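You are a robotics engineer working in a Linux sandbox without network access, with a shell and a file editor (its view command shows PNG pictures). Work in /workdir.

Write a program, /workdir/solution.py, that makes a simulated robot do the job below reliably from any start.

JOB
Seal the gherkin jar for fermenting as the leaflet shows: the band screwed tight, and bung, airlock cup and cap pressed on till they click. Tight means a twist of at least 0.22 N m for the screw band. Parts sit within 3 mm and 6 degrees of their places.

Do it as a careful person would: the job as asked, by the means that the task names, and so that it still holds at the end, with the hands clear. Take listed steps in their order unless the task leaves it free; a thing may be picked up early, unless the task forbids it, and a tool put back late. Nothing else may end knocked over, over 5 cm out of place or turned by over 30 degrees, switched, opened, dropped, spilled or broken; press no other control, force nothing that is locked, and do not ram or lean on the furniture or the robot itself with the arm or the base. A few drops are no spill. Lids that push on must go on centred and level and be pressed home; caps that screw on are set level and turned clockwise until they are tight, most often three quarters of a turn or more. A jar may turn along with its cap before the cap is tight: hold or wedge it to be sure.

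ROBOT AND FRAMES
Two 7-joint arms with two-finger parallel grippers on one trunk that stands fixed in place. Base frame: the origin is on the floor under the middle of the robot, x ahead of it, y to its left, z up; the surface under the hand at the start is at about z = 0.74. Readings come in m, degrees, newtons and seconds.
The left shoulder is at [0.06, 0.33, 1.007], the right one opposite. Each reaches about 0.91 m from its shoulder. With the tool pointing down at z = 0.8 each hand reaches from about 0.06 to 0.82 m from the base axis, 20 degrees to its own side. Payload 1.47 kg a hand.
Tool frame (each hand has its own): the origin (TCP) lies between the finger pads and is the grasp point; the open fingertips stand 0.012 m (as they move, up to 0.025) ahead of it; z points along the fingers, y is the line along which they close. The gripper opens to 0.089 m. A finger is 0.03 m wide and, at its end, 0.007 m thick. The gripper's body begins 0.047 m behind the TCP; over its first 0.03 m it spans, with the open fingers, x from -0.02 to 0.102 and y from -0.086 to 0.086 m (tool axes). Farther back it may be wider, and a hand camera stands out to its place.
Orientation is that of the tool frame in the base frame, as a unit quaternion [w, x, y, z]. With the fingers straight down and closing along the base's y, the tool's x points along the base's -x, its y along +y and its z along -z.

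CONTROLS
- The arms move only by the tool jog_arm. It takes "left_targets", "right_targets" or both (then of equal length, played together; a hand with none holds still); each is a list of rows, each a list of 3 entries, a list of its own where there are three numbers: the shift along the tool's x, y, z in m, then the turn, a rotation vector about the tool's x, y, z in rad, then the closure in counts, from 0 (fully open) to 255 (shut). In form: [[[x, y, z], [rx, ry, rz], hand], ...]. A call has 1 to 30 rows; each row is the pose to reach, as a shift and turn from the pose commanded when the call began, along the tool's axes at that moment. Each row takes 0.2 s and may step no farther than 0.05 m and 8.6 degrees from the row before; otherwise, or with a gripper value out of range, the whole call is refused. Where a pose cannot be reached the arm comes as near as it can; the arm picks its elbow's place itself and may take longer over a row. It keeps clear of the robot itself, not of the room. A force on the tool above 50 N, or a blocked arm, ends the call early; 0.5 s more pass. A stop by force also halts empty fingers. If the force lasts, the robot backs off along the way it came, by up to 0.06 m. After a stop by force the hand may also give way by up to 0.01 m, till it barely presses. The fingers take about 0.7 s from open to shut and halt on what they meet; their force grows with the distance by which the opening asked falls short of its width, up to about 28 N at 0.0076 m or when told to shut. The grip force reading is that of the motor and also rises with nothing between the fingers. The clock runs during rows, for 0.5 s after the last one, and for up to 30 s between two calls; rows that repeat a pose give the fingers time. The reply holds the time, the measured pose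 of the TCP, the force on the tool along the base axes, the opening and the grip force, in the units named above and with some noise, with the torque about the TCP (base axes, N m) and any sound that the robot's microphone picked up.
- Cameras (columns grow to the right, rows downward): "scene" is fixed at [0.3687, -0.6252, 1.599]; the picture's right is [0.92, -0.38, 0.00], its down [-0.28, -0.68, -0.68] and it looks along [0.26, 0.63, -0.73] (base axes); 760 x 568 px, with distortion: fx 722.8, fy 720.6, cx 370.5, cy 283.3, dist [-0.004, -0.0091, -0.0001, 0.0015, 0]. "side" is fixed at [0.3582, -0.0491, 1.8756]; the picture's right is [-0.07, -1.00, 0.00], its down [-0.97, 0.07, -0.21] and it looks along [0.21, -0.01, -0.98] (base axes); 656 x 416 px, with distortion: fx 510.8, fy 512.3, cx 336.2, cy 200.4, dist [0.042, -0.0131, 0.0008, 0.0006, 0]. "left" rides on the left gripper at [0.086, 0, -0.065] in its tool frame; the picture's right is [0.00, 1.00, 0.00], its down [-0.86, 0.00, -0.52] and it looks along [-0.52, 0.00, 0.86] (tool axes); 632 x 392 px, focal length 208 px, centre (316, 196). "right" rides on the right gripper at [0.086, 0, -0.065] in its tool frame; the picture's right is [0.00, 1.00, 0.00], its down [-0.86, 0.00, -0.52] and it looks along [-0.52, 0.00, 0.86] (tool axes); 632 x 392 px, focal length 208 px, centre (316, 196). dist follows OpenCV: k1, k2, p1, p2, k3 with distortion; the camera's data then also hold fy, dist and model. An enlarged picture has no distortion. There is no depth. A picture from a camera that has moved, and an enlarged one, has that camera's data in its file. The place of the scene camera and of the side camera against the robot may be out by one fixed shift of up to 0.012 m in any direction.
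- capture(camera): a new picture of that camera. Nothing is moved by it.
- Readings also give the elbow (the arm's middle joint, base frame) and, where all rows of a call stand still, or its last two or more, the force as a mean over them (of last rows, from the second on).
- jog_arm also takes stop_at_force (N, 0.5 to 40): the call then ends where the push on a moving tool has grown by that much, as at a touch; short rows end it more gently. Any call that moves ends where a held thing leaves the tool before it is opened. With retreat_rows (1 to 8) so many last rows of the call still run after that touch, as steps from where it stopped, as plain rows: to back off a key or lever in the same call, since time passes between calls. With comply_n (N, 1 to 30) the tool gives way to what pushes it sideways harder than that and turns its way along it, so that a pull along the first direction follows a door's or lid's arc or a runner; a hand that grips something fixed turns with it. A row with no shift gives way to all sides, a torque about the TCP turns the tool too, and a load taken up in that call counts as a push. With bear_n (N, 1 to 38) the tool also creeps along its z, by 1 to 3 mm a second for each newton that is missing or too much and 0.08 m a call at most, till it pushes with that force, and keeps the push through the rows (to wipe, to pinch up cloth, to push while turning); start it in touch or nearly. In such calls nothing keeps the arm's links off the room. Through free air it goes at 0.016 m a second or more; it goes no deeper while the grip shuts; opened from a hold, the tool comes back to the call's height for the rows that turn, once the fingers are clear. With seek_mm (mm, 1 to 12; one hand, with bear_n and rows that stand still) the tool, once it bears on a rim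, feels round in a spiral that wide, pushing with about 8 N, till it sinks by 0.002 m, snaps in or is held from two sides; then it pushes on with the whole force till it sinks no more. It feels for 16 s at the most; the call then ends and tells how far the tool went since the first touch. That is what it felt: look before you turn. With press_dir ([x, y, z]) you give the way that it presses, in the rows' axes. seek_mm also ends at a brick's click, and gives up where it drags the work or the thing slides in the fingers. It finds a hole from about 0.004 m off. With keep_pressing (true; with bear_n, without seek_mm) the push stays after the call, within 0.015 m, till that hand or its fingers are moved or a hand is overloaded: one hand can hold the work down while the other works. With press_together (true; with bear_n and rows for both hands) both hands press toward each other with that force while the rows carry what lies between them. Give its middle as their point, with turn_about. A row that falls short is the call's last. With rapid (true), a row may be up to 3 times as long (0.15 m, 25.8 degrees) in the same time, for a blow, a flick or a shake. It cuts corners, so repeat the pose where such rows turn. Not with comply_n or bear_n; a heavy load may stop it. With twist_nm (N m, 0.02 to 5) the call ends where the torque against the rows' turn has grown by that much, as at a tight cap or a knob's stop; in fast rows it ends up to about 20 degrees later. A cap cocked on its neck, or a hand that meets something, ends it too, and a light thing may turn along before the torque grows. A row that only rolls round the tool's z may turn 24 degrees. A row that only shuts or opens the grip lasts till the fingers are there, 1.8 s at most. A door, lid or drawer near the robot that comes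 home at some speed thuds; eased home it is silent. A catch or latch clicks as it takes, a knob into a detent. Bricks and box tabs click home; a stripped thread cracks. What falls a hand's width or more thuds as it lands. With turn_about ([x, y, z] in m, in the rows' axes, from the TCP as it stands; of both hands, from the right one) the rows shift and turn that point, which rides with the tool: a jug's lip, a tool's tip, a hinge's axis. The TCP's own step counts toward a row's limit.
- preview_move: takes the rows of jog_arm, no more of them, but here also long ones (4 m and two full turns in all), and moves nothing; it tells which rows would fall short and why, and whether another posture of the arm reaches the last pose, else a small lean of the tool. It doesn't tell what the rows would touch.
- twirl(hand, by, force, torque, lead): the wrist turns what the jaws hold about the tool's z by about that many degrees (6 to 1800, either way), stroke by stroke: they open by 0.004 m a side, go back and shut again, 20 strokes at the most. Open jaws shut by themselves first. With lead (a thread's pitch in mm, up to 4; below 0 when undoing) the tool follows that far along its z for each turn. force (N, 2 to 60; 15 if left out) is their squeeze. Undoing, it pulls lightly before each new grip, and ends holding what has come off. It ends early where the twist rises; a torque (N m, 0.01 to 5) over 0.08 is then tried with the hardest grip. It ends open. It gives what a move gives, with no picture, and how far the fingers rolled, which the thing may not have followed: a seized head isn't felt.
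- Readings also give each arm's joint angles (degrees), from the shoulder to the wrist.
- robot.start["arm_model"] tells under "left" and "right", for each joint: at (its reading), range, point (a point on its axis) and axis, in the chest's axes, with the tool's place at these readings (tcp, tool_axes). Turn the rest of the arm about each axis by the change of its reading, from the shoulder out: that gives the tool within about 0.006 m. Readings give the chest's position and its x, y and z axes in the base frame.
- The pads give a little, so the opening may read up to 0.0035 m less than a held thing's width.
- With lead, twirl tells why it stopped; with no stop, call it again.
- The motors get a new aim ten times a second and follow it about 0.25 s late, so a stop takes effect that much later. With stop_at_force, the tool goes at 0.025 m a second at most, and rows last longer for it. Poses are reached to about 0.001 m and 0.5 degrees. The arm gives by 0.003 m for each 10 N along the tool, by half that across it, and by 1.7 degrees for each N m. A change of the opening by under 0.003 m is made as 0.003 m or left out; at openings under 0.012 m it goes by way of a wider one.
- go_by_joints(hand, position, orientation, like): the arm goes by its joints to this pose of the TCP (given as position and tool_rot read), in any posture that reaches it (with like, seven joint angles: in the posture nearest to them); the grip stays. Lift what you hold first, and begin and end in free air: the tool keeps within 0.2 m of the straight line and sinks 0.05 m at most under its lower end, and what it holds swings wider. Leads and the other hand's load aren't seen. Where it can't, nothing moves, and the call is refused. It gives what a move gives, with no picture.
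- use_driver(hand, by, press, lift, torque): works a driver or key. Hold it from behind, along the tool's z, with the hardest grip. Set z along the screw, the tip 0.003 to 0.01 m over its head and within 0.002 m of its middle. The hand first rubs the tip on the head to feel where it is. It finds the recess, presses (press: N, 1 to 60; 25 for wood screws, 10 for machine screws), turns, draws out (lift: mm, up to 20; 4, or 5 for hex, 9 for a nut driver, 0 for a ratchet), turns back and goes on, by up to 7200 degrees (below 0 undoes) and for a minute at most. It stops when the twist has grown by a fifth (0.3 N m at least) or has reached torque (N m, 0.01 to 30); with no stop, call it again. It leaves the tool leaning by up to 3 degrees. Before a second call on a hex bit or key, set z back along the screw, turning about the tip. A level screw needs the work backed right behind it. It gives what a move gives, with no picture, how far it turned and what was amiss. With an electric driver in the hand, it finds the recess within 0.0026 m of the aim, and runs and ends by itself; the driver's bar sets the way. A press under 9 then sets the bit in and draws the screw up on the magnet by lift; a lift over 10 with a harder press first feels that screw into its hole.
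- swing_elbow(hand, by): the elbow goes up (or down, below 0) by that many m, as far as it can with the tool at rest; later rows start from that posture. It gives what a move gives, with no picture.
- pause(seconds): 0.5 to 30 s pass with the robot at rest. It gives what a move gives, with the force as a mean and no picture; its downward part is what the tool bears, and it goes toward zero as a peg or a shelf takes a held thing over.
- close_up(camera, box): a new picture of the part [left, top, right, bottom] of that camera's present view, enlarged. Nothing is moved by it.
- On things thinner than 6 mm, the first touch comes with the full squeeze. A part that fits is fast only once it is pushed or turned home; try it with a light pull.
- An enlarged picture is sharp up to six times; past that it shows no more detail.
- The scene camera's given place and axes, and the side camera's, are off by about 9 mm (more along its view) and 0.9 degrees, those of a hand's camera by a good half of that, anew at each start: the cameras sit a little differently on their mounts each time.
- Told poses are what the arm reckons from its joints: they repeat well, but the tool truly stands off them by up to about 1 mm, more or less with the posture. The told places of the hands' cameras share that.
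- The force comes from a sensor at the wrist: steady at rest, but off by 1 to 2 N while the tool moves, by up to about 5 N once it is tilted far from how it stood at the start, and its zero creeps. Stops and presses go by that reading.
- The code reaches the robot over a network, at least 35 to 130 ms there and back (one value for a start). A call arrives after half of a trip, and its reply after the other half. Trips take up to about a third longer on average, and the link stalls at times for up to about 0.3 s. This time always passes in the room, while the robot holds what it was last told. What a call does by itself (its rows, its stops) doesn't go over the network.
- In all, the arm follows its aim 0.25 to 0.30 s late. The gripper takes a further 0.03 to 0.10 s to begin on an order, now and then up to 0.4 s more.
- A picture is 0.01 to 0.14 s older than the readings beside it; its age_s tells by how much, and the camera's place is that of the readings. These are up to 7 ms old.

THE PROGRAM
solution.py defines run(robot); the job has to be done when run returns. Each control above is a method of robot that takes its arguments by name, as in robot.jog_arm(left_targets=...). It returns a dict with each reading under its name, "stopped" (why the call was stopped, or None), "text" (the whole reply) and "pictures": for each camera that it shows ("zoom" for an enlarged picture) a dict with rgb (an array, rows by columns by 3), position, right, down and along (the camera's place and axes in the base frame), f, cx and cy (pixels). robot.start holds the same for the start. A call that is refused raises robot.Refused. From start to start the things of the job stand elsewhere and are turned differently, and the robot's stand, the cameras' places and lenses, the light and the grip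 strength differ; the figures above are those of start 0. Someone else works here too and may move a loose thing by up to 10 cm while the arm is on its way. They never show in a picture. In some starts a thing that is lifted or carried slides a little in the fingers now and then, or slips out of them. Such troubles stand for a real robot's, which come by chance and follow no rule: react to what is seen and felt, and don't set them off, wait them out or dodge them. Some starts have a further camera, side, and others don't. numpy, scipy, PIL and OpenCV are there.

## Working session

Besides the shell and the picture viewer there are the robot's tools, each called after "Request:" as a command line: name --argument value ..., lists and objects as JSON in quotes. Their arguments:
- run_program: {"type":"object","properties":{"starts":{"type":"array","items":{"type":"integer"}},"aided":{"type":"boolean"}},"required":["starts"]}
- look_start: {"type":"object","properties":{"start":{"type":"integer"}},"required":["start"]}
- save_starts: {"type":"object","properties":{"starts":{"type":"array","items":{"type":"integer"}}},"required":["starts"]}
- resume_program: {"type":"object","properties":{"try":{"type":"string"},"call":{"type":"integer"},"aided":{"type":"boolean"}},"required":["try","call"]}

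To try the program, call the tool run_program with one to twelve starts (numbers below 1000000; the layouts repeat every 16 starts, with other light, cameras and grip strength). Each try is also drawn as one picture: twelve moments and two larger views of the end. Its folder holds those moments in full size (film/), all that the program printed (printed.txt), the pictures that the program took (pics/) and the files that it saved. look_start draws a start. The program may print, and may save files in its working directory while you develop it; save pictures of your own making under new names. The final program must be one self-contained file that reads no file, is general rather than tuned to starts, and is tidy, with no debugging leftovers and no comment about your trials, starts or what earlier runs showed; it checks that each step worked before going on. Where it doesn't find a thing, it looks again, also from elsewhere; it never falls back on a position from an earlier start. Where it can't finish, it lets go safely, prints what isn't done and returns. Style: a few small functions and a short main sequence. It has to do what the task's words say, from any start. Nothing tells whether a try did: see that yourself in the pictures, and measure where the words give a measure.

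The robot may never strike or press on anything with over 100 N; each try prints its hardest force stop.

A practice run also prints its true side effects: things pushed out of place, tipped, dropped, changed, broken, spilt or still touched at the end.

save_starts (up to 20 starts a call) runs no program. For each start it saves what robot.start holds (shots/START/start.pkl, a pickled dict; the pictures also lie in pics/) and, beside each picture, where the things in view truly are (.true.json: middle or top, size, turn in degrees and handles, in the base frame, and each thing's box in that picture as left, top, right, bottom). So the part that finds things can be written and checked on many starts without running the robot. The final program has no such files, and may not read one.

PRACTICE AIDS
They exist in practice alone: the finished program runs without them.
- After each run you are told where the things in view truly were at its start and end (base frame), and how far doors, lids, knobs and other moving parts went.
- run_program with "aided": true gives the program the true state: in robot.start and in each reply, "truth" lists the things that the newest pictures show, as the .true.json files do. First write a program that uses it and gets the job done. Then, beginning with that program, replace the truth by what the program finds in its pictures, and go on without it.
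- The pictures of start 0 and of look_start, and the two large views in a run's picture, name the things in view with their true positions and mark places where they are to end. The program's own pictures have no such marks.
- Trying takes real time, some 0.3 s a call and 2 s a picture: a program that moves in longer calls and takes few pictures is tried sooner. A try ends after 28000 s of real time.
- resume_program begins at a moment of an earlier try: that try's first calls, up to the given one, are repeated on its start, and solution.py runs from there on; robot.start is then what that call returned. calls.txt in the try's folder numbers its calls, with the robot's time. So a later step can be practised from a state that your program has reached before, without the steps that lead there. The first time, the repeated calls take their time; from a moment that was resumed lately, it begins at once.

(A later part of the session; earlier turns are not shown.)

```bash
cd /workdir && cat src/c_arm.py src/d_scene.py
```

```text
# ---------------------------------------------------------------- moving an arm

DOWN = turn(np.pi * X)
UPPER_ARM, LOWER_ARM = 0.2977, 0.3512
ARM_LENGTH = 0.638  # the most that is asked from shoulder to wrist
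ELBOW_UP = [0, -25, 0, 125, 0, 80, 0]

# Balls that cover the forearm: how far back from the wrist and how far aside, then their radii.
FOREARM = [(-0.06, 0), (0, 0), (0.06, 0), (0.12, 0), *product((0, 0.06), (-0.06, 0.06))]
FOREARM_RADII = [0.055] + [0.07] * 4 + [0.06] * 4

# Edges of a finger that its hand's camera sees: both ends in mm (y from the pad, z from the tip), points.
FINGER_EDGES = [((-11, 0.2, -1.3), (9, 0.2, -1.24), 10), ((-14.9, 0.2, -33), (-14.88, 0.2, -6), 14),
                ((15.9, 7.1, -11), (15.9, 7.1, -5), 4), ((14.2, 3, -0.67), (14.2, 6, -0.67), 4),
                ((8, 14.03, -28), (8, 13.85, -15), 6)]


class Trouble(Exception):
    """A step went wrong; the message says how."""


class Arm:
    def __init__(self, robot, side):
        self.robot, self.side = robot, side
        self.sign = 1 if side == "left" else -1
        self.shoulder = np.array([0.06, 0.33 * self.sign, 1.007])
        self.rest = shift([0.35, 0.43 * self.sign, 1.08]) @ DOWN
        self.mount, self.closure, self.clicks, self.load = CAMERA_MOUNT, 0, 0, ()
        self.update()

    def call(self, control, **arguments):
        try:
            return getattr(self.robot, control)(**arguments)
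        except self.robot.Refused as refusal:
            raise Trouble(f"{control} was refused ({refusal})") from None

    def read(self, reply):
        keys = "position", "tool_rot", "ft_torque", "finger_gap", "gripper_force", "joint angles"
        position, rotation, self.torque, self.gap, self.squeeze, self.joints = (
            np.array(reply[f"{self.side}_{key}"]) for key in keys)
        self.pose = shift(position) @ turn(Rotation.from_quat(np.roll(rotation, -1)).as_rotvec())
        self.text, self.stopped = reply["text"], reply["stopped"]
        self.clicks += len(re.findall("heard.*(snap|click)", self.text))

    def update(self):
        self.read(self.call("pause", seconds=0.5))

    def rows(self, poses):
        """Poses as rows for this hand, reckoned from where it now stands."""
        steps = [inverse(self.pose) @ pose for pose in poses]
        rows = [[origin(step).tolist(), turn_vector(step).tolist(), self.closure] for step in steps]
        return {f"{self.side}_targets": rows}

    def jog(self, poses, **options):
        self.read(self.call("jog_arm", **self.rows(poses), **options))
        if "out of reach" in self.text:
            raise Trouble(f"the {self.side} arm fell short")

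    def bearing(self, point):
        return np.arctan2(point[1] - self.shoulder[1], point[0] - self.shoulder[0])

    def facing(self, point):
        """The frame at that point with x away from the shoulder and z up."""
        return shift(point) @ turn(self.bearing(point) * Z)

    def lean_and_twist(self, pose):
        """The tool's lean from straight down, and its twist from where the last joint reads zero."""
        lean, bearing = swing(-Z, axis(pose)), self.bearing(origin(pose))
        ahead = turn(-lean)[:3, :3] @ pose[:3, 0]
        return lean, (np.arctan2(ahead[1], ahead[0]) - bearing + np.pi) % (2 * np.pi) - np.pi, bearing

    def wrist(self, pose):
        flange = origin(pose) - 0.247 * axis(pose)
        return flange - 0.076 * unit(np.cross(axis(pose), np.cross(flange - self.shoulder, axis(pose))))

    def forearm(self, pose):
        """Middles of balls that cover the flange, the forearm and the housing on either side of the wrist."""
        wrist = self.wrist(pose)
        back = unit(self.shoulder - wrist)
        aside = unit(np.cross(back, axis(pose)))
        return np.r_[[origin(pose) - 0.2 * axis(pose)], wrist + np.array(FOREARM) @ [back, aside]]

    def spans(self, pose):
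        return norm(self.wrist(pose) - self.shoulder) < ARM_LENGTH

    def is_cramped(self, pose):
        """Whether the wrist comes so near to the shoulder's axis that the arm would wind round it."""
        return norm((self.wrist(pose) - self.shoulder)[:2]) < 0.13

    def bend(self, pose):
        """Degrees by which the tool points below the forearm's line when the elbow is up."""
        reach = self.wrist(pose) - self.shoulder
        corner = np.arccos(min((LOWER_ARM ** 2 + reach @ reach - UPPER_ARM ** 2) / (2 * LOWER_ARM * norm(reach)), 1))
        below = apply(turn((corner + 102.75 * DEG) * unit(np.cross(Z, reach))), unit(reach))
        return 90 - angle(axis(pose), below) / DEG

    def leaned(self, pose):
        """The pose, with the tool leaning outward as much as the arm needs to get there."""
        across = np.cross(unit((origin(pose) - self.shoulder) * [1, 1, 0]), Z)
        poses = [turn(lean * DEG * across, origin(pose)) @ pose for lean in range(0, 61, 3)]
        return next(filter(self.spans, poses), poses[-1])

    def path(self, start, end, step=0.04):
        """Poses from one to the other, turning the way round that the wrist allows."""
        ends = []
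        for pose in (start, end):
            lean, twist, bearing = self.lean_and_twist(pose)
            ends.append(np.r_[origin(pose), lean, twist + bearing])
        change = ends[1] - ends[0]
        count = int(max(norm(change[:3]) / step, (norm(change[3:6]) + abs(change[6])) / 0.145)) + 1
        return [shift(v[:3]) @ turn(v[3:6]) @ turn(v[6] * Z) @ DOWN for v in np.linspace(*ends, count + 1)[1:]]

    def route(self, stops, step=0.04):
        return [pose for start, end in zip(stops, stops[1:]) for pose in self.path(start, end, step)]

    def can_move(self, *targets):
        poses = self.route([self.pose, *targets])
        stops = [k for k, pose in enumerate(poses) if any(np.allclose(pose, target, atol=1e-5) for target in targets)]
        chosen = np.union1d(stops, np.linspace(0, len(poses) - 1, 30 - len(stops)).astype(int))
        return "every row is in reach" in self.call("preview_move", **self.rows([poses[k] for k in chosen]))["text"]

    def move(self, *targets, step=0.04):
        """Go through free air by way of these poses."""
        poses = self.route([self.pose, *targets], step)
        for first in range(0, len(poses), 30):
            self.jog(poses[first:first + 30])
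            if self.stopped:
                raise Trouble(f"the {self.side} arm was {self.stopped}")

    def settle(self, target):
        """Go to a pose and take out what error is left."""
        for _ in range(4):
            self.move(target, step=0.02)
            if norm(origin(self.pose) - origin(target)) < 0.25 * MM:
                return

    def touch(self, target, force=3, step=3 * MM):
        """Creep toward a pose; tells whether something was met on the way."""
        step = max(step, norm(origin(target) - origin(self.pose)) / 29)
        self.jog(self.path(self.pose, target, step), stop_at_force=force)
        if self.load and not self.is_holding():
            raise Trouble(f"the {self.side} hand lost what it held")
        return self.stopped is not None

    def downward(self):
        """The way to push down. The arm gives way outward under a load, so it leans inward."""
        return unit(-Z - 0.13 * self.facing(origin(self.pose))[:3, 0])

    def press(self, force, rows=10, **options):
        """Bear down with a steady force, then ease off."""
        down = (self.downward() @ self.pose[:3, :3]).tolist()
        self.jog([self.pose] * rows, bear_n=force, press_dir=down, **options)
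        if not self.stopped:
            self.jog([self.pose] * 6, bear_n=1, press_dir=down)

    def push(self, force):
        """Push down at a slow, even pace up to that force, so that a part slides home without a jolt."""
        if not self.touch(shift(0.048 * self.downward()) @ self.pose, force, step=MM):
            self.press(force)

    def grip(self, gap):
        self.closure = int(np.clip(round((89.8 - gap / MM) / 0.355), 0, 255))
        self.jog([self.pose] * 2)

    def is_holding(self):
        return self.squeeze > 2.5 and self.gap > 0.6 * MM

    def is_twisted(self):
        """Whether the wrist is bent back or turned over, from where the arm runs into its joints' limits."""
        return self.joints[5] < 10 or abs(self.joints[4]) > 125

    def home(self):
        """Go by the joints to the rest pose with the elbow up; if that is refused, lean the tool and ask again."""
        orientation = np.roll(Rotation.from_matrix(self.rest[:3, :3]).as_quat(), 1)
        for lean in (20, 40, 60, 0):
            with suppress(Trouble):
                return self.read(self.call("go_by_joints", hand=self.side, position=origin(self.rest).tolist(),
                                           orientation=orientation.tolist(), like=ELBOW_UP))
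            with suppress(Trouble):
                self.move(self.rest @ turn(lean * DEG * Y))

    def view(self, hand):
        return View(hand, self.mount, float(self.gap), self.load)

    def picture(self, box=None):
        if box is None:
            picture = self.call("capture", camera=self.side)["pictures"][self.side]
        else:
            picture = self.call("close_up", camera=self.side, box=[float(edge) for edge in box])["pictures"]["zoom"]
        camera = Rotation.from_matrix(np.c_[picture["right"], picture["down"], picture["along"]])
        view = self.view(shift(origin(self.pose)) @ turn(camera.as_rotvec()) @ turn(-turn_vector(CAMERA_MOUNT)))
        view.rgb = picture["rgb"].astype(np.float32)
        view.f, view.centre = picture["f"], np.r_[picture["cx"], picture["cy"]] - 0.5
        return view

    def look(self, point, radius):
        """An enlarged view of the ball of that radius about the point."""
        x, y, depth = apply(inverse(self.pose @ self.mount), point)
        half = FRAME / 2 * np.clip(2 * FOCAL * radius * norm([x, y, depth]) / depth ** 2 / FRAME[1], 1 / 5, 1)
        centre = np.clip(FRAME / 2 + FOCAL * np.array([x, y]) / depth, half, FRAME - half)
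        return self.picture([*(centre - half), *(centre + half)])

    def calibrate(self):
        """Find how the hand's camera sits on its mount, from its view of the fingers against the table."""
        for place in ([0.37, 0.3, 1.05], [0.35, 0.4, 1.0], [0.4, 0.2, 1.05]):
            self.move(shift(np.multiply(place, [1, self.sign, 1])) @ DOWN @ turn(48 * DEG * Y))
            views = []
            for gap in (17, 37, 58, 90):
                self.grip(gap * MM)
                views.append(self.picture([180, 190, 452, 359]).from_hand())
            start, = scan(finger_model, views, [np.eye(4)], lattice(*[span(17 * MM, MM)] * 3), MM, 1)
            fit = refine(finger_model, views, start, widths=(6, 6, 4, 4, 3, 2, 1.5, 1, 1, 1))
            if fit.share > 0.75:
                self.mount = inverse(fit.pose) @ self.mount
                return
        raise Trouble(f"the {self.side} camera doesn't show the fingers")


def finger_model(view, pose):
    points, tangents = [], []
    for (first, last, count), mirror in product(FINGER_EDGES, ([1, 1, 1], [1, -1, 1])):
        points.extend((np.linspace(first, last, count) * MM + [0, view.gap / 2, fingertip(view.gap)]) * mirror)
        tangents.extend([unit(np.subtract(last, first)) * mirror] * count)
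    return apply(pose, points), tangents @ pose[:3, :3].T


# ---------------------------------------------------------------- what is where

PEGS = [(0.035, -0.13, 0.016), (0.035, -0.23, 0.007), (-0.07, -0.13, 0.007)]  # their tops, from the board's middle
BEARINGS = [(-35, 35, -85, 85, -60, 60, 0, -120, 120), (-100, 10, 100, -20, 60, -60)]
SURE, FAIR, LIKELY = 0.62, 0.55, 0.42  # share of a part's edges: ends a search, will do, confirms what is expected

# Mean and spread of log(red / green), log(green / blue) and log(brightness), taking the board as grey.
COLOURS = {
    "jar": [(0, 0.52, -0.94), (0.08, 0.15, 0.3)],
    "weight": [(-0.25, -0.17, -0.33), (0.1, 0.08, 0.3)],
    "seal": [(0.95, 0.2, -0.5), (0.3, 0.18, 0.4)],
    "lid": [(0.05, -0.02, 0.37), (0.06, 0.06, 0.14)],
    "band": [(0.3, 0.68, -0.4), (0.12, 0.16, 0.45)],
    "bung": [(0.06, 0, -1.35), (0.1, 0.1, 0.35)],
    "cup": [(-0.09, -0.13, -0.17), (0.05, 0.05, 0.25)],
    "bell": [(0.38, 1.2, -0.5), (0.15, 0.25, 0.5)],
    "cap": [(0.98, 0.06, -0.37), (0.3, 0.18, 0.4)],
}


class Scene:
    """The arms, and the poses of the things as they were last seen."""

    def __init__(self, robot):
        self.arms = [Arm(robot, "right"), Arm(robot, "left")]
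        self.board = self.leaflet = self.carried = None
        self.poses, self.stack, self.overviews, self.tries = {}, ["jar"], [], Counter()

    def arms_for(self, point):
        return sorted(self.arms, key=lambda arm: norm(point - arm.shoulder))

    def seat(self, name):
        return self.poses["jar"] @ shift(Z * KINDS[name].seat * MM)

    def centre_on(self, point):
        """Take the jar to stand upright on the board under this point."""
        self.poses["jar"] = shift([*point[:2], BOARD])

    def is_over_jar(self, name, pose):
        """Whether a part at that pose is in the jar's neck or on top of it."""
        offset = middle(name, pose) - origin(self.poses["jar"])
        return norm(offset[:2]) < 0.045 and offset[2] > 0.11

    def group(self, name):
        """The part, and those that are looked for together with it."""
        if name == "jar":
            return [part for part in self.stack if part != "weight"]
        return [name, "band"] if name == "lid" and "band" in self.stack else [name]

    def top(self):
        return BOARD + max(KINDS[name].seat * MM + size(name)[1] for name in self.stack)

    def from_shoulders(self, points):
        """Level distances to the nearer and to the farther shoulder."""
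        return np.sort([norm((points - arm.shoulder)[..., :2]) for arm in self.arms], 0)

    def from_board(self, points):
        """How far points are outside the board's outline."""
        return box_distance(apply(inverse(self.board), points), (-0.13, -0.3, -9), (0.13, 0.3, 9))

    def from_leaflet(self, points):
        return box_distance(apply(inverse(self.leaflet), points), (-0.155, -0.22, -0.3), (0.16, 0.22, 0.003))

    def from_things(self, points, but=None):
        """How far points are from the things that stand on the table and the board."""
        on_board = apply(inverse(self.board), points)
        pegs = [box_distance(on_board - peg, (-0.011, -0.011, -0.02), (0.011, 0.011, 0)) for peg in PEGS]
        parts = [part_distance(name, apply(inverse(self.seat(name)), points)) if name in self.stack
                 else part_distance(name, apply(inverse(pose), points)) - 3 * MM
                 for name, pose in self.poses.items() if name not in (self.stack if but == "jar" else [but])]
        return np.min([*pegs, *parts, self.from_leaflet(points)], 0)

    def from_all(self, points, but=None):
        board = box_distance(apply(inverse(self.board), points), (-0.133, -0.303, -1), (0.133, 0.303, 0))
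        return np.min([self.from_things(points, but), board, points[..., 2] - TABLE], 0)

    def aloft(self, arm, hand, over=0.1):
        """The pose over this one from which the hand can travel over everything."""
        hover = backed(hand)
        return arm.leaned(raised(hover, max(self.top() + over - hover[2, 3], 0)))

    def lift(self, arm):
        if arm.pose[2, 3] < self.top() + 0.06:
            arm.move(arm.leaned(backed(arm.pose)), self.aloft(arm, arm.pose), step=0.02)

    def park(self, arm):
        """Lift a hand clear of things and take it to its rest, which also untwists the arm."""
        if arm.is_twisted() or norm(origin(arm.pose) - origin(arm.rest)) > 0.01:
            with suppress(Trouble):
                self.lift(arm)
            with suppress(Trouble):
                arm.move(arm.rest)
            arm.home()

    def use(self, arm):
        """Make room for this arm, and untwist it."""
        for other in self.arms:
            if other is not arm or arm.is_twisted():
                self.park(other)


def look_around(scene):
    """Take wide views of the table from both hands."""
    scene.overviews = []
    for arm in scene.arms:
        scene.use(arm)
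        for x, y in ((0.5, 0.1), (0.68, 0.28), (0.46, 0.32)):
            arm.move(shift([x, y * arm.sign, 1.07]) @ DOWN @ turn(40 * DEG * Y))
            scene.overviews.append(arm.picture())


def find_sheet(views, length, width, guess):
    """Find a rectangle of known height and slope anywhere on the table."""
    model = sheet_model(length, width)
    poses = [shift(y * Y) @ turn(yaw * Z, origin(guess)) @ guess
             for y, yaw in product(span(0.5, 0.1), span(15 * DEG, 3 * DEG))]
    starts = scan(model, views, poses, lattice(span(0.16, 0.008), span(0.05, 0.008), [0]), 0.008, 10)
    fits = [refine(model, views, start, UPRIGHT, widths=(6, 4, 3, 2, 1.5, 1, 1)) for start in starts]
    return max(fits, key=lambda fit: fit.score).pose


def colours_at(view, points):
    return cv2.remap(view.rgb, view.project(points).astype(np.float32), None, cv2.INTER_LINEAR)


def colour_match(scene, name, view, grid):
    """How well a view shows a part's colour at each point of a grid, counting only what stands out there."""
    board = apply(scene.board, lattice(span(0.12, 0.01), span(0.29, 0.01), [0]))[None]
    colours, grey = colours_at(view, grid), np.median(colours_at(view, board)[view.shows(board)], 0)
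    tint = np.log((colours / grey + 0.05) / 1.05) @ [[1, 0, 1 / 3], [-1, 1, 1 / 3], [0, -1, 1 / 3]]
    around = cv2.medianBlur(colours.astype(np.uint8), 81 if name == "jar" else 41)
    contrast = np.minimum(norm(np.log((colours + 8) / (around + 8.0))) / 0.3, 1)
    mean, spread = COLOURS[name]
    return np.exp(-norm((tint - mean) / spread) ** 2 / 2) * contrast ** 2


def likely_places(scene, name):
    """Where the wide views show the colour of a part, the likeliest first."""
    xs, ys = span(0.36, 0.003) - 0.03, span(0.57, 0.003)
    grid = apply(scene.board, lattice(xs, ys, [0.055 if name == "jar" else 0.008])).reshape(len(xs), len(ys), 3)
    shown = np.array([view.shows(grid) for view in scene.overviews])
    likeness = (shown * [colour_match(scene, name, view, grid) for view in scene.overviews]).sum(0) / (shown.sum(0) + 1)
    likeness *= (scene.from_leaflet(grid) > 0.012) & (scene.from_shoulders(grid)[0] < 0.92)
    likeness = ndimage.gaussian_filter(likeness, 0.8 * size(name)[0] / 0.003)
    peaks = (likeness == ndimage.maximum_filter(likeness, 9)) & (likeness > 0.1 * likeness.max())
    taken = [middle(other, pose) for other, pose in scene.poses.items() if other not in scene.stack]
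    places = grid[peaks][np.argsort(-likeness[peaks])]
    return [place for place in places if all(norm((place - point)[:2]) > 0.025 for point in taken)][:4]


def view_pair(scene, name, point, bearings):
    """Two enlarged views of a place from above, from the first bearings that nothing stands in the way of."""
    arm = scene.arms_for(point)[0]
    scene.use(arm)
    facing = arm.facing([*point[:2], max(1.06, point[2] + 0.12)])
    tool = DOWN @ turn(40 * DEG * Y)
    poses = [arm.leaned(facing @ shift(apply(turn(bearing * DEG * Z), -0.15 * X)) @ tool) for bearing in bearings]
    poses.sort(key=lambda pose: not arm.spans(pose) or arm.is_cramped(pose) or scene.from_things(
        np.linspace(point, origin(pose @ arm.mount), 40)[4:], name).min() < size(name)[0])
    views = []
    for pose in poses[:2]:
        arm.move(pose)
        views.append(arm.look(point, extent(name) + 0.02))
    return views


def ways_to_lie(name, point):
    """Poses of a part with its widest place at a point, for all directions of its axis."""
    widest = np.mean([z for r, z in PROFILES[name] if r * MM >= size(name)[0]]) * MM
    poses = []
    for tip in np.arange(0, 21, 5) * DEG if name == "jar" else np.arange(0, 181, 15) * DEG:
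        count = int(np.sin(tip) * max(24, extent(name) / 1.4 / MM)) + 1
        for bearing in np.linspace(0, 2 * np.pi, count, endpoint=False):
            poses.append(shift(point) @ turn(bearing * Z) @ turn(tip * Y) @ shift(-Z * widest))
    return poses


def inspect(scene, name, point, bearings):
    views = view_pair(scene, name, point, bearings)
    shifts = lattice(span(0.018, 0.003), span(0.018, 0.003), span(0.018, 0.003))
    rough = fit_part(scene.group(name), views, ways_to_lie(name, point), shifts, keep=8, blur=1.5 * MM)
    return right_way_round(name, views, fit_near(scene.group(name), views, rough.pose))


def sightings(scene, name, known):
    """Fits of a part where it was last seen, where the wide views hint and on the jar; then again from elsewhere."""
    for again, bearings in enumerate(BEARINGS):
        if known is not None:
            views = view_pair(scene, name, middle(name, known), bearings)
            yield right_way_round(name, views, fit_near(scene.group(name), views, known))
        if again or known is not None:
            look_around(scene)
        for place in likely_places(scene, name) + ([] if name == "jar" else [middle(name, scene.seat(name))]):
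            yield inspect(scene, name, place, bearings)


def evidence(scene, name, fit):
    """A fit's share of edges, given that clear things show fewer and that rims on the jar pass for some."""
    if bottom(name, fit.pose) < TABLE - 0.009:
        return 0
    return fit.share + (CLEAR[name] if name in CLEAR else -0.1 * scene.is_over_jar(name, fit.pose))


def find(scene, name):
    best, pose = FAIR, None
    for fit in sightings(scene, name, scene.poses.pop(name, None)):
        if evidence(scene, name, fit) > best:
            best, pose = evidence(scene, name, fit), fit.pose
        if best > SURE:
            break
    if pose is None:
        raise Trouble(f"the {name} is nowhere to be seen")
    scene.poses[name] = pose


def survey(scene):
    for arm in scene.arms:
        arm.home()
    for arm in scene.arms:
        arm.calibrate()
    look_around(scene)
    scene.board = find_sheet(scene.overviews, 0.26, 0.6, shift([0.66, 0, BOARD]))
    scene.leaflet = find_sheet(scene.overviews, 0.297, 0.42, shift([0.9, 0, 0.876]) @ turn(-60 * DEG * Y))
    find(scene, "jar")
    for name in ("cap", "bell", "bung", "cup", "weight", "seal", "band", "lid"):
        with suppress(Trouble):  # It is looked for again when its turn comes.
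            find(scene, name)
```

```bash
cd /workdir && cat src/e_plan.py src/f_steps.py
```

```text
# ---------------------------------------------------------------- choosing a grasp

SPARE = 0.011  # how much wider than a part the jaws open for it
LEAST_BEND = 5  # degrees; a wrist that is bent less may turn over
SPINS = [turn(spin * Z) for spin in np.arange(0, 360, 10) * DEG]

# pitch: degrees between the tool and the part's axis. hand: the tool's pose in the part's frame.
Grasp = namedtuple("Grasp", "cost pitch hand width")


@dataclass
class Plan:
    name: str
    arm: Arm
    pitch: int
    width: float  # of the part, between the pads
    hold: np.ndarray  # the part's pose in the tool frame
    take: np.ndarray  # the tool's pose where it takes the part
    put: np.ndarray  # the tool's pose where it leaves it


def pinches(name, width, low, high, aside, from_below):
    """Pitches, depths and poses of the hand with a finger's end or its corner over one of a part's grips."""
    end = shift(Z * low) @ DOWN if from_below else shift(Z * high)
    depths = [depth * MM for depth in (5, 6.5, 8, 9.5, 12, 14, 17, 20, 24, 30, 40) if (depth - 9) * MM < high - low]
    for pitch in range(0, 91 if from_below else 121, 10):
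        reaches = {*(np.interp(pitch, [0, 15, 45, 90], [-15.5, -8, most - 9, most]) * MM for most in (4.5, 9)),
                   min(size(name)[0] - 2.5 * MM, 15.5 * MM) - 31 * MM * max(np.cos(pitch * DEG), 0)}
        for reach, depth, camera_side in product(reaches, depths, (0, np.pi) if pitch or aside else (0,)):
            corner = end @ shift([reach, aside, -depth]) @ DOWN @ turn(pitch * DEG * Y)
            yield pitch, depth, camera_side, corner @ shift([15.5 * MM, 0, -fingertip(width)]) @ turn(camera_side * Z)


def side_grasps(name):
    """Ways to pinch a part across its axis, with enough of it between the pads and room for the hand."""
    for from_below, (width, low, high, aside) in enumerate(np.multiply(GRIPS[name], MM)):
        line, tip = lattice([0], [0], np.arange(low, high, MM / 4)), fingertip(width)
        points = hand_points(width + SPARE)[0]
        for pitch, depth, camera_side, hand in pinches(name, width, low, high, aside, from_below):
            x, _, z = apply(inverse(hand), line).T
            held = (abs(x) < 14.5 * MM) & (z < tip - 1.3 * MM) & (z > tip - 37 * MM)
            if held.sum() >= 14 and part_distance(name, apply(hand, points)).min() > 0.9 * MM:
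                unsure = 3 * max(16 - held.sum() / 4, 0) + (abs(x[held].mean()) + depth / 10) / MM
                yield Grasp(unsure + bool(camera_side) * pitch, 180 - pitch if from_below else pitch, hand, width)


def end_grasps(name):
    """Ways to pinch a part by its two ends, for one that has rolled against something."""
    height = size(name)[1]
    for reach, aside, camera_side in product((7, 3), (0, -7, 7, -12, 12), (0, np.pi)):
        hand = shift(height / 2 * Z) @ turn(90 * DEG * X) @ shift([aside * MM, 0, reach * MM - fingertip(height)])
        yield Grasp(200 + abs(aside), 90, hand @ turn(camera_side * Z), height)


@lru_cache(None)
def grasps(name):
    return [*side_grasps(name), *(end_grasps(name) if name in PARTS else ())]


def room(scene, arm, name, hands, gap, coarse=1):
    """For each pose of the hand, how far it and the forearm stay from everything but the named part."""
    points, margins = hand_points(gap, coarse)
    points = np.array([np.r_[apply(hand, points), arm.forearm(hand)] for hand in hands])
    return (scene.from_all(points, name) - np.r_[margins, FOREARM_RADII]).min(1)


def strain(arm, hand):
    """How awkward a pose is. A tool that points along the forearm flips the wrist, so it had better point outward."""
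    ahead, aside, _ = axis(hand) @ arm.facing(origin(hand))[:3, :3]
    stretch = max(norm(arm.wrist(hand) - arm.shoulder), 0.55)
    in_line = max(ahead - 0.65, 0) + 0.15 * max(-arm.sign * aside - 0.4, 0)
    bent_back = max(20 - arm.bend(hand), 0) / 70 * max(-hand[2, 2] - 0.18, 0)
    return abs(arm.lean_and_twist(hand)[1]) + 4 * angle(axis(hand), -Z) + 10 * (stretch + in_line + bent_back)


def approach(scene, arm, name, pose, grasp, gap, margin):
    """The best way round the part's axis to hold it at that pose, or None."""
    hands = [hand for hand in (pose @ spin @ grasp for spin in SPINS)
             if axis(hand @ CAMERA_MOUNT)[2] < -0.3 and abs(hand[2, 1]) < 0.8 and hand[1, 3] * arm.sign > -0.25
             and abs(arm.lean_and_twist(hand)[1]) < 140 * DEG and arm.spans(backed(hand)) and not arm.is_cramped(hand)]
    if not hands:
        return None
    hands = np.array(hands)[room(scene, arm, name, hands, gap, coarse=5) > margin]
    points = hand_points(gap, 5)[0]
    costs = [strain(arm, hand) - 200 * min(scene.from_things(apply(hand, points), name).min(), 0.02) for hand in hands]
    for hand in hands[np.argsort(costs)]:
        way = [hand, *arm.route([hand, backed(hand), scene.aloft(arm, hand)], step=0.02)]
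        if arm.spans(way[-1]) and all(room(scene, arm, name, [step], gap)[0] > margin for step in way):
            return hand
    return None


def ways_to_hold(scene, name, pose, arms, pitches, spare=SPARE):
    """Plans, the easiest first, to take a part at a pose with a pitch within a range, best near its first value."""
    def effort(choice):
        grasp, arm = choice
        failed = 100 * max(scene.tries[name, arm, grasp.pitch] - 1, 0)
        return grasp.cost + 3 * max(abs(grasp.pitch - tilt(pose)) - 35, 0) + abs(grasp.pitch - pitches[0]) + failed

    usable = [grasp for grasp in grasps(name) if abs(grasp.pitch - tilt(pose)) < (95 if name == "jar" else 65)
              and min(pitches) <= grasp.pitch <= max(pitches)]
    last_resorts = []
    for grasp, arm in sorted(product(usable, arms), key=effort):
        hand = approach(scene, arm, name, pose, grasp.hand, grasp.width + spare, 1.4 * MM)
        if hand is not None:
            plan = Plan(name, arm, grasp.pitch, grasp.width, inverse(grasp.hand), hand, hand)
            if arm.bend(hand) > LEAST_BEND:
                yield plan
            else:
                last_resorts.append(plan)
    yield from last_resorts


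def in_reach(scene, plan):
    arm = plan.arm
    scene.use(arm)
    return arm.can_move(scene.aloft(arm, plan.take), plan.take, arm.leaned(raised(plan.put, HOVER)), plan.put)


def plan_move(scene, name, goals, pitches, drop=0):
    """Find an arm and a grasp that take a part from where it lies to one of the goals, or None."""
    if not goals:
        return None
    for plan in ways_to_hold(scene, name, scene.poses[name], scene.arms_for(origin(goals[0])), pitches):
        for goal in goals:
            put = approach(scene, plan.arm, name, raised(goal, drop), inverse(plan.hold), plan.width, 0.5 * MM)
            if put is not None and in_reach(scene, replace(plan, put=put)):
                scene.tries[name, plan.arm, plan.pitch] += 1
                return replace(plan, put=raised(put, -drop))
    return None


def plan_fitting(scene, name):
    """A plan that takes a part straight to its seat without bending the wrist back, or None."""
    plan = plan_move(scene, name, [scene.seat(name)], (0, KINDS[name].lean), KINDS[name].drop * MM)
    return plan if plan and plan.arm.bend(plan.take) > LEAST_BEND else None


def free_spots(scene, name):
    """A few level places with room around them, near to both arms."""
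    spots = lattice(0.55 + span(0.1, 0.01), span(0.3, 0.01), [0])
    edge = scene.from_board(spots)
    spots[:, 2] = np.where(edge < 0, BOARD, TABLE)
    free = np.minimum(scene.from_things(spots + 0.01 * Z, name) - 0.015, abs(edge)) - extent(name)
    from_jar = norm((spots - origin(scene.poses["jar"]))[:, :2])
    far = scene.from_shoulders(spots)[1]
    costs = np.maximum(far, 0.6) - 2 * np.minimum(free, 0.03) - 2 * np.minimum(from_jar, 0.17)
    chosen = []
    for k in np.argsort(costs):
        if free[k] > 0.003 and all(norm(spots[k] - spot) > 0.07 for spot in chosen):
            chosen.append(spots[k])
    return chosen[:3]


def tipped(pose):
    """Whether a part is rather upright (0), on its side (90) or upside down (180)."""
    return 90 * round(tilt(pose) / 90)


def resting_tips(scene, name):
    """The ways to set a part down, the best first."""
    return [90] if name == "cup" else sorted({0, tipped(scene.poses[name])})


def resting_poses(scene, name, tip):
    """Poses of a part on free spots, tipped away from the robot by that many degrees."""
    radius, height = size(name)
    rest = shift((radius if tip == 90 else height / 2) * Z) @ turn(tip * DEG * Y) @ shift(-height / 2 * Z)
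    bearings = (0, 45, -45, 90, -90) if tip == 90 else (0,)
    return [shift(spot) @ turn(bearing * DEG * Z) @ rest for spot in free_spots(scene, name) for bearing in bearings]


def plan_staging(scene, name):
    """A plan that takes a part to a free spot, or None."""
    for tip in resting_tips(scene, name):
        if plan := plan_move(scene, name, resting_poses(scene, name, tip), (tip, tip - 70, tip + 70)):
            return plan
    return None


def meeting(scene, first, second):
    """The two plans, changed so that the hands meet in front of the robot, or None."""
    giver, taker, back = first.arm, second.arm, shift(-0.07 * Z)
    points, boxes = hand_points(second.width + SPARE)[0], [*hand_boxes(first.width), *hand_boxes(first.width + SPARE)]
    pairings = [pairing for pairing in (second.hold @ spin @ inverse(first.hold) for spin in SPINS)
                if all(box_distance(apply(inverse(pairing), points), *box).min() > 2.5 * MM for box in boxes)]
    for x, lean, bearing, roll in product((0.44, 0.39), (90, 60), (90, 65), (60, 0)) if pairings else ():
        hand = (shift([x, 0, TABLE + 0.125]) @ turn(-taker.sign * bearing * DEG * Z) @ DOWN
                @ turn(lean * DEG * Y) @ turn(-taker.sign * roll * DEG * Z))
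        offers = [offer for offer in hand @ pairings
                  if axis(offer)[2] < 0.1 and axis(offer)[0] > -0.2 and offer[0, 0] > -0.1]
        for offer in sorted(offers, key=lambda offer: -offer[:3, 0] @ [1, 0, 0.4]):
            plans = replace(first, put=offer), replace(second, take=hand)
            rooms = [room(scene, arm, first.name, [pose, pose @ back], 0.08, 2)
                     for arm, pose in ((giver, offer), (taker, hand))]
            if np.min(rooms) > 0.01 and all(in_reach(scene, plan) for plan in plans):
                return plans
    return None


def plan_passing(scene, name):
    """Plans for one hand to take a part from below and for the other to take it over and fit it, or None."""
    kind, pose = KINDS[name], scene.poses[name]
    for giver, taker in permutations(scene.arms_for(origin(pose))):
        fittings = ways_to_hold(scene, name, raised(scene.seat(name), (kind.drop + 1) * MM), [taker], (0, kind.lean), 0)
        seconds = list(islice(fittings, 12))
        for first in islice(ways_to_hold(scene, name, pose, [giver], (180, 90)), 20 * bool(seconds)):
            for second in seconds:
                if plans := meeting(scene, first, second):
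                    scene.tries.update((name, plan.arm, plan.pitch) for plan in plans)
                    return plans
    return None


# ---------------------------------------------------------------- taking and leaving a part

Vantage = namedtuple("Vantage", "hand worth direction")


def vantage_points(scene, arm, name, pose):
    """Two poses near the hand's present one that show a part well, and from well apart."""
    def merit(pair):
        a, b = pair
        return a.worth * b.worth * min(angle(a.direction, b.direction), 30 * DEG)

    hand, gap, spots = arm.pose, round(float(arm.gap), 3), []
    level = turn(np.arctan2(hand[1, 1], hand[0, 1]) * Z)
    for step in apply(level, lattice(span(0.09, 0.045), span(0.09, 0.045), [0])):
        spot = arm.leaned(shift(step) @ hand)
        if not step.any() or room(scene, arm, None, arm.path(hand, spot, 0.03), gap, 2).min() > 4 * MM:
            view = arm.view(spot)
            edges = apply(pose, outline(name, apply(inverse(pose), origin(view.pose)), 4 * MM)[0])
            worth = min(view.shows(edges).mean(), 0.95) ** 2 * (1 - 1.5 * norm(step))
            spots.append(Vantage(spot, worth, unit(origin(view.pose) - middle(name, pose))))
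    pairs = sorted(combinations(spots, 2), key=merit, reverse=True)[:12]
    return next(([a.hand, b.hand] for a, b in pairs if arm.can_move(a.hand, hand, b.hand)), [hand])


def close_views(scene, arm, name, pose):
    hand, views = arm.pose, []
    for spot in vantage_points(scene, arm, name, pose):
        arm.move(hand, spot)
        views.append(arm.look(middle(name, pose), extent(name) + 0.01))
    arm.move(hand)
    return views


def sight(scene, arm, name, pose, level=False, loose=False):
    """Measure a part from close by."""
    views = close_views(scene, arm, name, pose)
    fit = fit_near(scene.group(name), views, pose, level)
    if loose:
        fit = right_way_round(name, views, fit)
    if fit.share < LIKELY:
        raise Trouble(f"the {name} isn't where it should be")
    return fit


def close_on(plan):
    if plan.arm.touch(plan.take) and norm(origin(plan.arm.pose) - origin(plan.take)) > 1.5 * MM:
        raise Trouble(f"the fingers met something on their way to the {plan.name}")
    plan.arm.grip(plan.width - KINDS[plan.name].squeeze * MM)


def grasp(scene, plan):
    """Look at the part from close by, and close the fingers on it."""
    name, arm, pose = plan.name, plan.arm, plan.take @ plan.hold
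    scene.use(arm)
    arm.grip(plan.width + SPARE)
    arm.move(scene.aloft(arm, plan.take), backed(plan.take))
    seen = scene.poses[name] = sight(scene, arm, name, pose, level=tilt(pose) < 2, loose=True).pose
    tip = swing(axis(pose), axis(seen))
    if norm(tip) > 12 * DEG:
        raise Trouble(f"the {name} lies otherwise than it seemed")
    plan.take = shift(middle(name, seen) - middle(name, pose)) @ turn(tip, middle(name, pose)) @ plan.take
    arm.settle(backed(plan.take, 0.03))
    close_on(plan)


def check_hold(plan):
    """Measure how the part sits in the fingers."""
    name, arm = plan.name, plan.arm
    if not arm.is_holding():
        raise Trouble(f"the {name} isn't in the fingers")
    view = arm.look(middle(name, arm.pose @ plan.hold), extent(name) + 0.012).from_hand()
    if name == "bung":  # It is squashed, so its size doesn't tell how far from the camera it is.
        across = unit(np.cross(middle(name, plan.hold) - origin(view.pose), Y))
        free = np.r_[across, 0, 0, 0][None]
        fit = fit_part([name], [view], [plan.hold], np.outer(span(0.006, MM), across), free=free)
    else:
        tips = lattice(span(4 * DEG * (name == "bell"), 4 * DEG), span(20 * DEG, 4 * DEG), [0])
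        poses = [turn(tip, 0.02 * Z) @ plan.hold for tip in tips]
        free = np.eye(6) if name in ("seal", "bell") else np.eye(6)[[0, 1, 2, 4]]
        fit = fit_part([name], [view], poses, lattice(span(0.008, MM), [0], span(0.008, MM)), free=free)
    if fit.share < LIKELY:
        raise Trouble(f"the {name} has shifted too far in the fingers")
    plan.hold, arm.load = fit.pose, [bounds(name, fit.pose)]


def take(scene, plan):
    grasp(scene, plan)
    scene.carried = plan
    plan.arm.move(backed(plan.arm.pose, 0.035), step=0.01)
    check_hold(plan)


def carry(scene, plan, goal):
    """Take the held part to a pose of the tool, no higher over things than it has to be."""
    arm = plan.arm
    if arm.is_twisted() and not arm.can_move(goal, raised(goal, -0.05)):
        arm.move(scene.aloft(arm, arm.pose, over=0.15))
        arm.home()
    way, levels = arm.path(arm.pose, goal, 0.02), np.arange(0.78, 1.2, 0.01)
    corners, floors = lattice(*np.linspace(*bounds(plan.name, plan.hold), 4).T), []
    for pose in way:
        hands = [raised(pose, level - pose[2, 3]) for level in levels]
        load = np.array([apply(hand, corners) for hand in hands])
        free = np.minimum(room(scene, arm, plan.name, hands, plan.width, 3), scene.from_all(load, plan.name).min(1))
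        floors.append(levels[free < 0.02].max(initial=0.78) + 0.01)
    heights = ndimage.maximum_filter1d([arm.pose[2, 3], *floors], 3)
    arm.move(*(arm.leaned(raised(pose, height - pose[2, 3])) for pose, height in zip([arm.pose, *way], heights)), goal)


def aim(plan, goal):
    """The tool's pose nearest to the planned one that has the held part at the goal."""
    hand = turn(swing(axis(plan.put @ plan.hold), axis(goal))) @ plan.put
    return shift(origin(goal) - origin(hand @ plan.hold)) @ hand


def let_go(scene, plan):
    name, arm, hand = plan.name, plan.arm, plan.arm.pose
    if name == "bell":  # Barely open jaws guide it as it slides down.
        arm.grip(plan.width + 0.8 * MM)
    arm.grip(plan.width + (2.5 if name == "weight" else 8) * MM)
    scene.poses[name], scene.carried, arm.load = hand @ plan.hold, None, ()
    arm.move(backed(hand), step=0.01)


def set_down(scene, plan, goal, doubt=0):
    """Carry the held part to a pose on the table and leave it there. It may hang higher or lower by `doubt`."""
    arm = plan.arm
    carry(scene, plan, raised(aim(plan, goal), 0.03 + doubt))
    with suppress(Trouble):
        check_hold(plan)
    hand = aim(plan, goal)
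    arm.move(raised(hand, 0.025 + doubt))
    arm.touch(raised(hand, -0.004 - doubt), step=MM)
    let_go(scene, plan)
    arm.move(scene.aloft(arm, hand))


def pass_over(scene, first, second):
    """Take a part with one hand and give it to the other."""
    giver, taker, back = first.arm, second.arm, shift(-0.07 * Z)
    take(scene, first)
    carry(scene, first, first.put)
    check_hold(first)
    giver.settle(aim(first, second.take @ second.hold))
    taker.grip(second.width + SPARE)
    taker.move(raised(second.take @ back, 0.15), second.take @ back)
    try:
        taker.settle(second.take @ shift(-0.03 * Z))
        close_on(second)
    except Trouble:
        taker.move(second.take @ back)
        raise
    giver.grip(first.width + SPARE)
    scene.carried, giver.load = second, ()
    giver.move(giver.pose @ back, raised(giver.pose @ back, 0.15), step=0.02)
    scene.park(giver)
    check_hold(second)


# ---------------------------------------------------------------- bringing things within reach

def jar_stands(scene):
    return tilt(scene.poses["jar"]) < 6 and scene.from_board(origin(scene.poses["jar"])) < -0.02


def jar_is_handy(scene):
    near, far = scene.from_shoulders(origin(scene.poses["jar"]))
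    return jar_stands(scene) and near < 0.647 and far < 0.85


def jar_spots(scene, hemmed):
    """Places on the board that are handy for the jar, best first, and how far it has to be lifted on the way."""
    start = origin(scene.poses["jar"]) * [1, 1, 0] + BOARD * Z
    spots = apply(scene.board, lattice(span(0.075, 0.005), span(0.24, 0.005), [0]))
    near, far = scene.from_shoulders(spots)
    free = scene.from_things(np.linspace(start, spots, 25) + 0.008 * Z, "jar") - size("jar")[0]
    blocked = free.min(0) < np.minimum(free[0] - MM, 0.005)
    crowding = 0
    for name in scene.poses.keys() - scene.stack:
        point = middle(name, scene.poses[name])
        wanted = 0.3 if name == hemmed else np.interp(scene.from_shoulders(point)[0], [0.55, 0.75], [0.1, 0.17])
        crowding += np.maximum(wanted - norm(spots - point), 0)
    costs = 0.3 * norm(spots - start) + np.maximum(far - 0.65, 0) + 2 * crowding + 0.15 * blocked
    good = (near < 0.641) & (far < 0.83) & (free[-1] > 0.008)
    return [(spots[k], 0.055 if blocked[k] else 0.004) for k in np.argsort(costs) if good[k]]


def move_jar(scene, hemmed=None):
    """Stand the jar within reach of both hands, out of the way of the loose parts and far from one that it hems in."""
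    jar, sag = scene.poses["jar"], 0.006
    sunk = BOARD - jar[2, 3] + size("jar")[0] * norm(axis(jar)[:2])
    laden = any(scene.is_over_jar(name, scene.poses[name]) for name in scene.poses.keys() - scene.stack)
    for spot, lift in jar_spots(scene, hemmed)[:60:10]:
        if laden or jar_is_handy(scene) and norm(spot - origin(jar)) < 0.015:
            break
        if plan := plan_move(scene, "jar", [shift(spot)], (80, 90) if "cup" in scene.stack else (0, 60)):
            grasp(scene, plan)
            plan.arm.move(raised(plan.take, lift + sunk + sag), raised(plan.put, lift + sag), step=0.005)
            plan.arm.move(plan.put, step=0.002)
            let_go(scene, plan)
            scene.poses["jar"] = sight(scene, plan.arm, "jar", shift(spot)).pose
            plan.arm.move(scene.aloft(plan.arm, plan.put))
            break
    if not jar_stands(scene):
        raise Trouble("the jar doesn't stand upright on the board")
    scene.centre_on(mouth("jar", scene.poses["jar"]))


def stage(scene, name):
    """Move a part to a spot where it is easier to take; tells whether that could be done."""
    if plan := plan_staging(scene, name):
        goal = plan.put @ plan.hold
        take(scene, plan)
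        set_down(scene, plan, goal)
    return plan is not None
```

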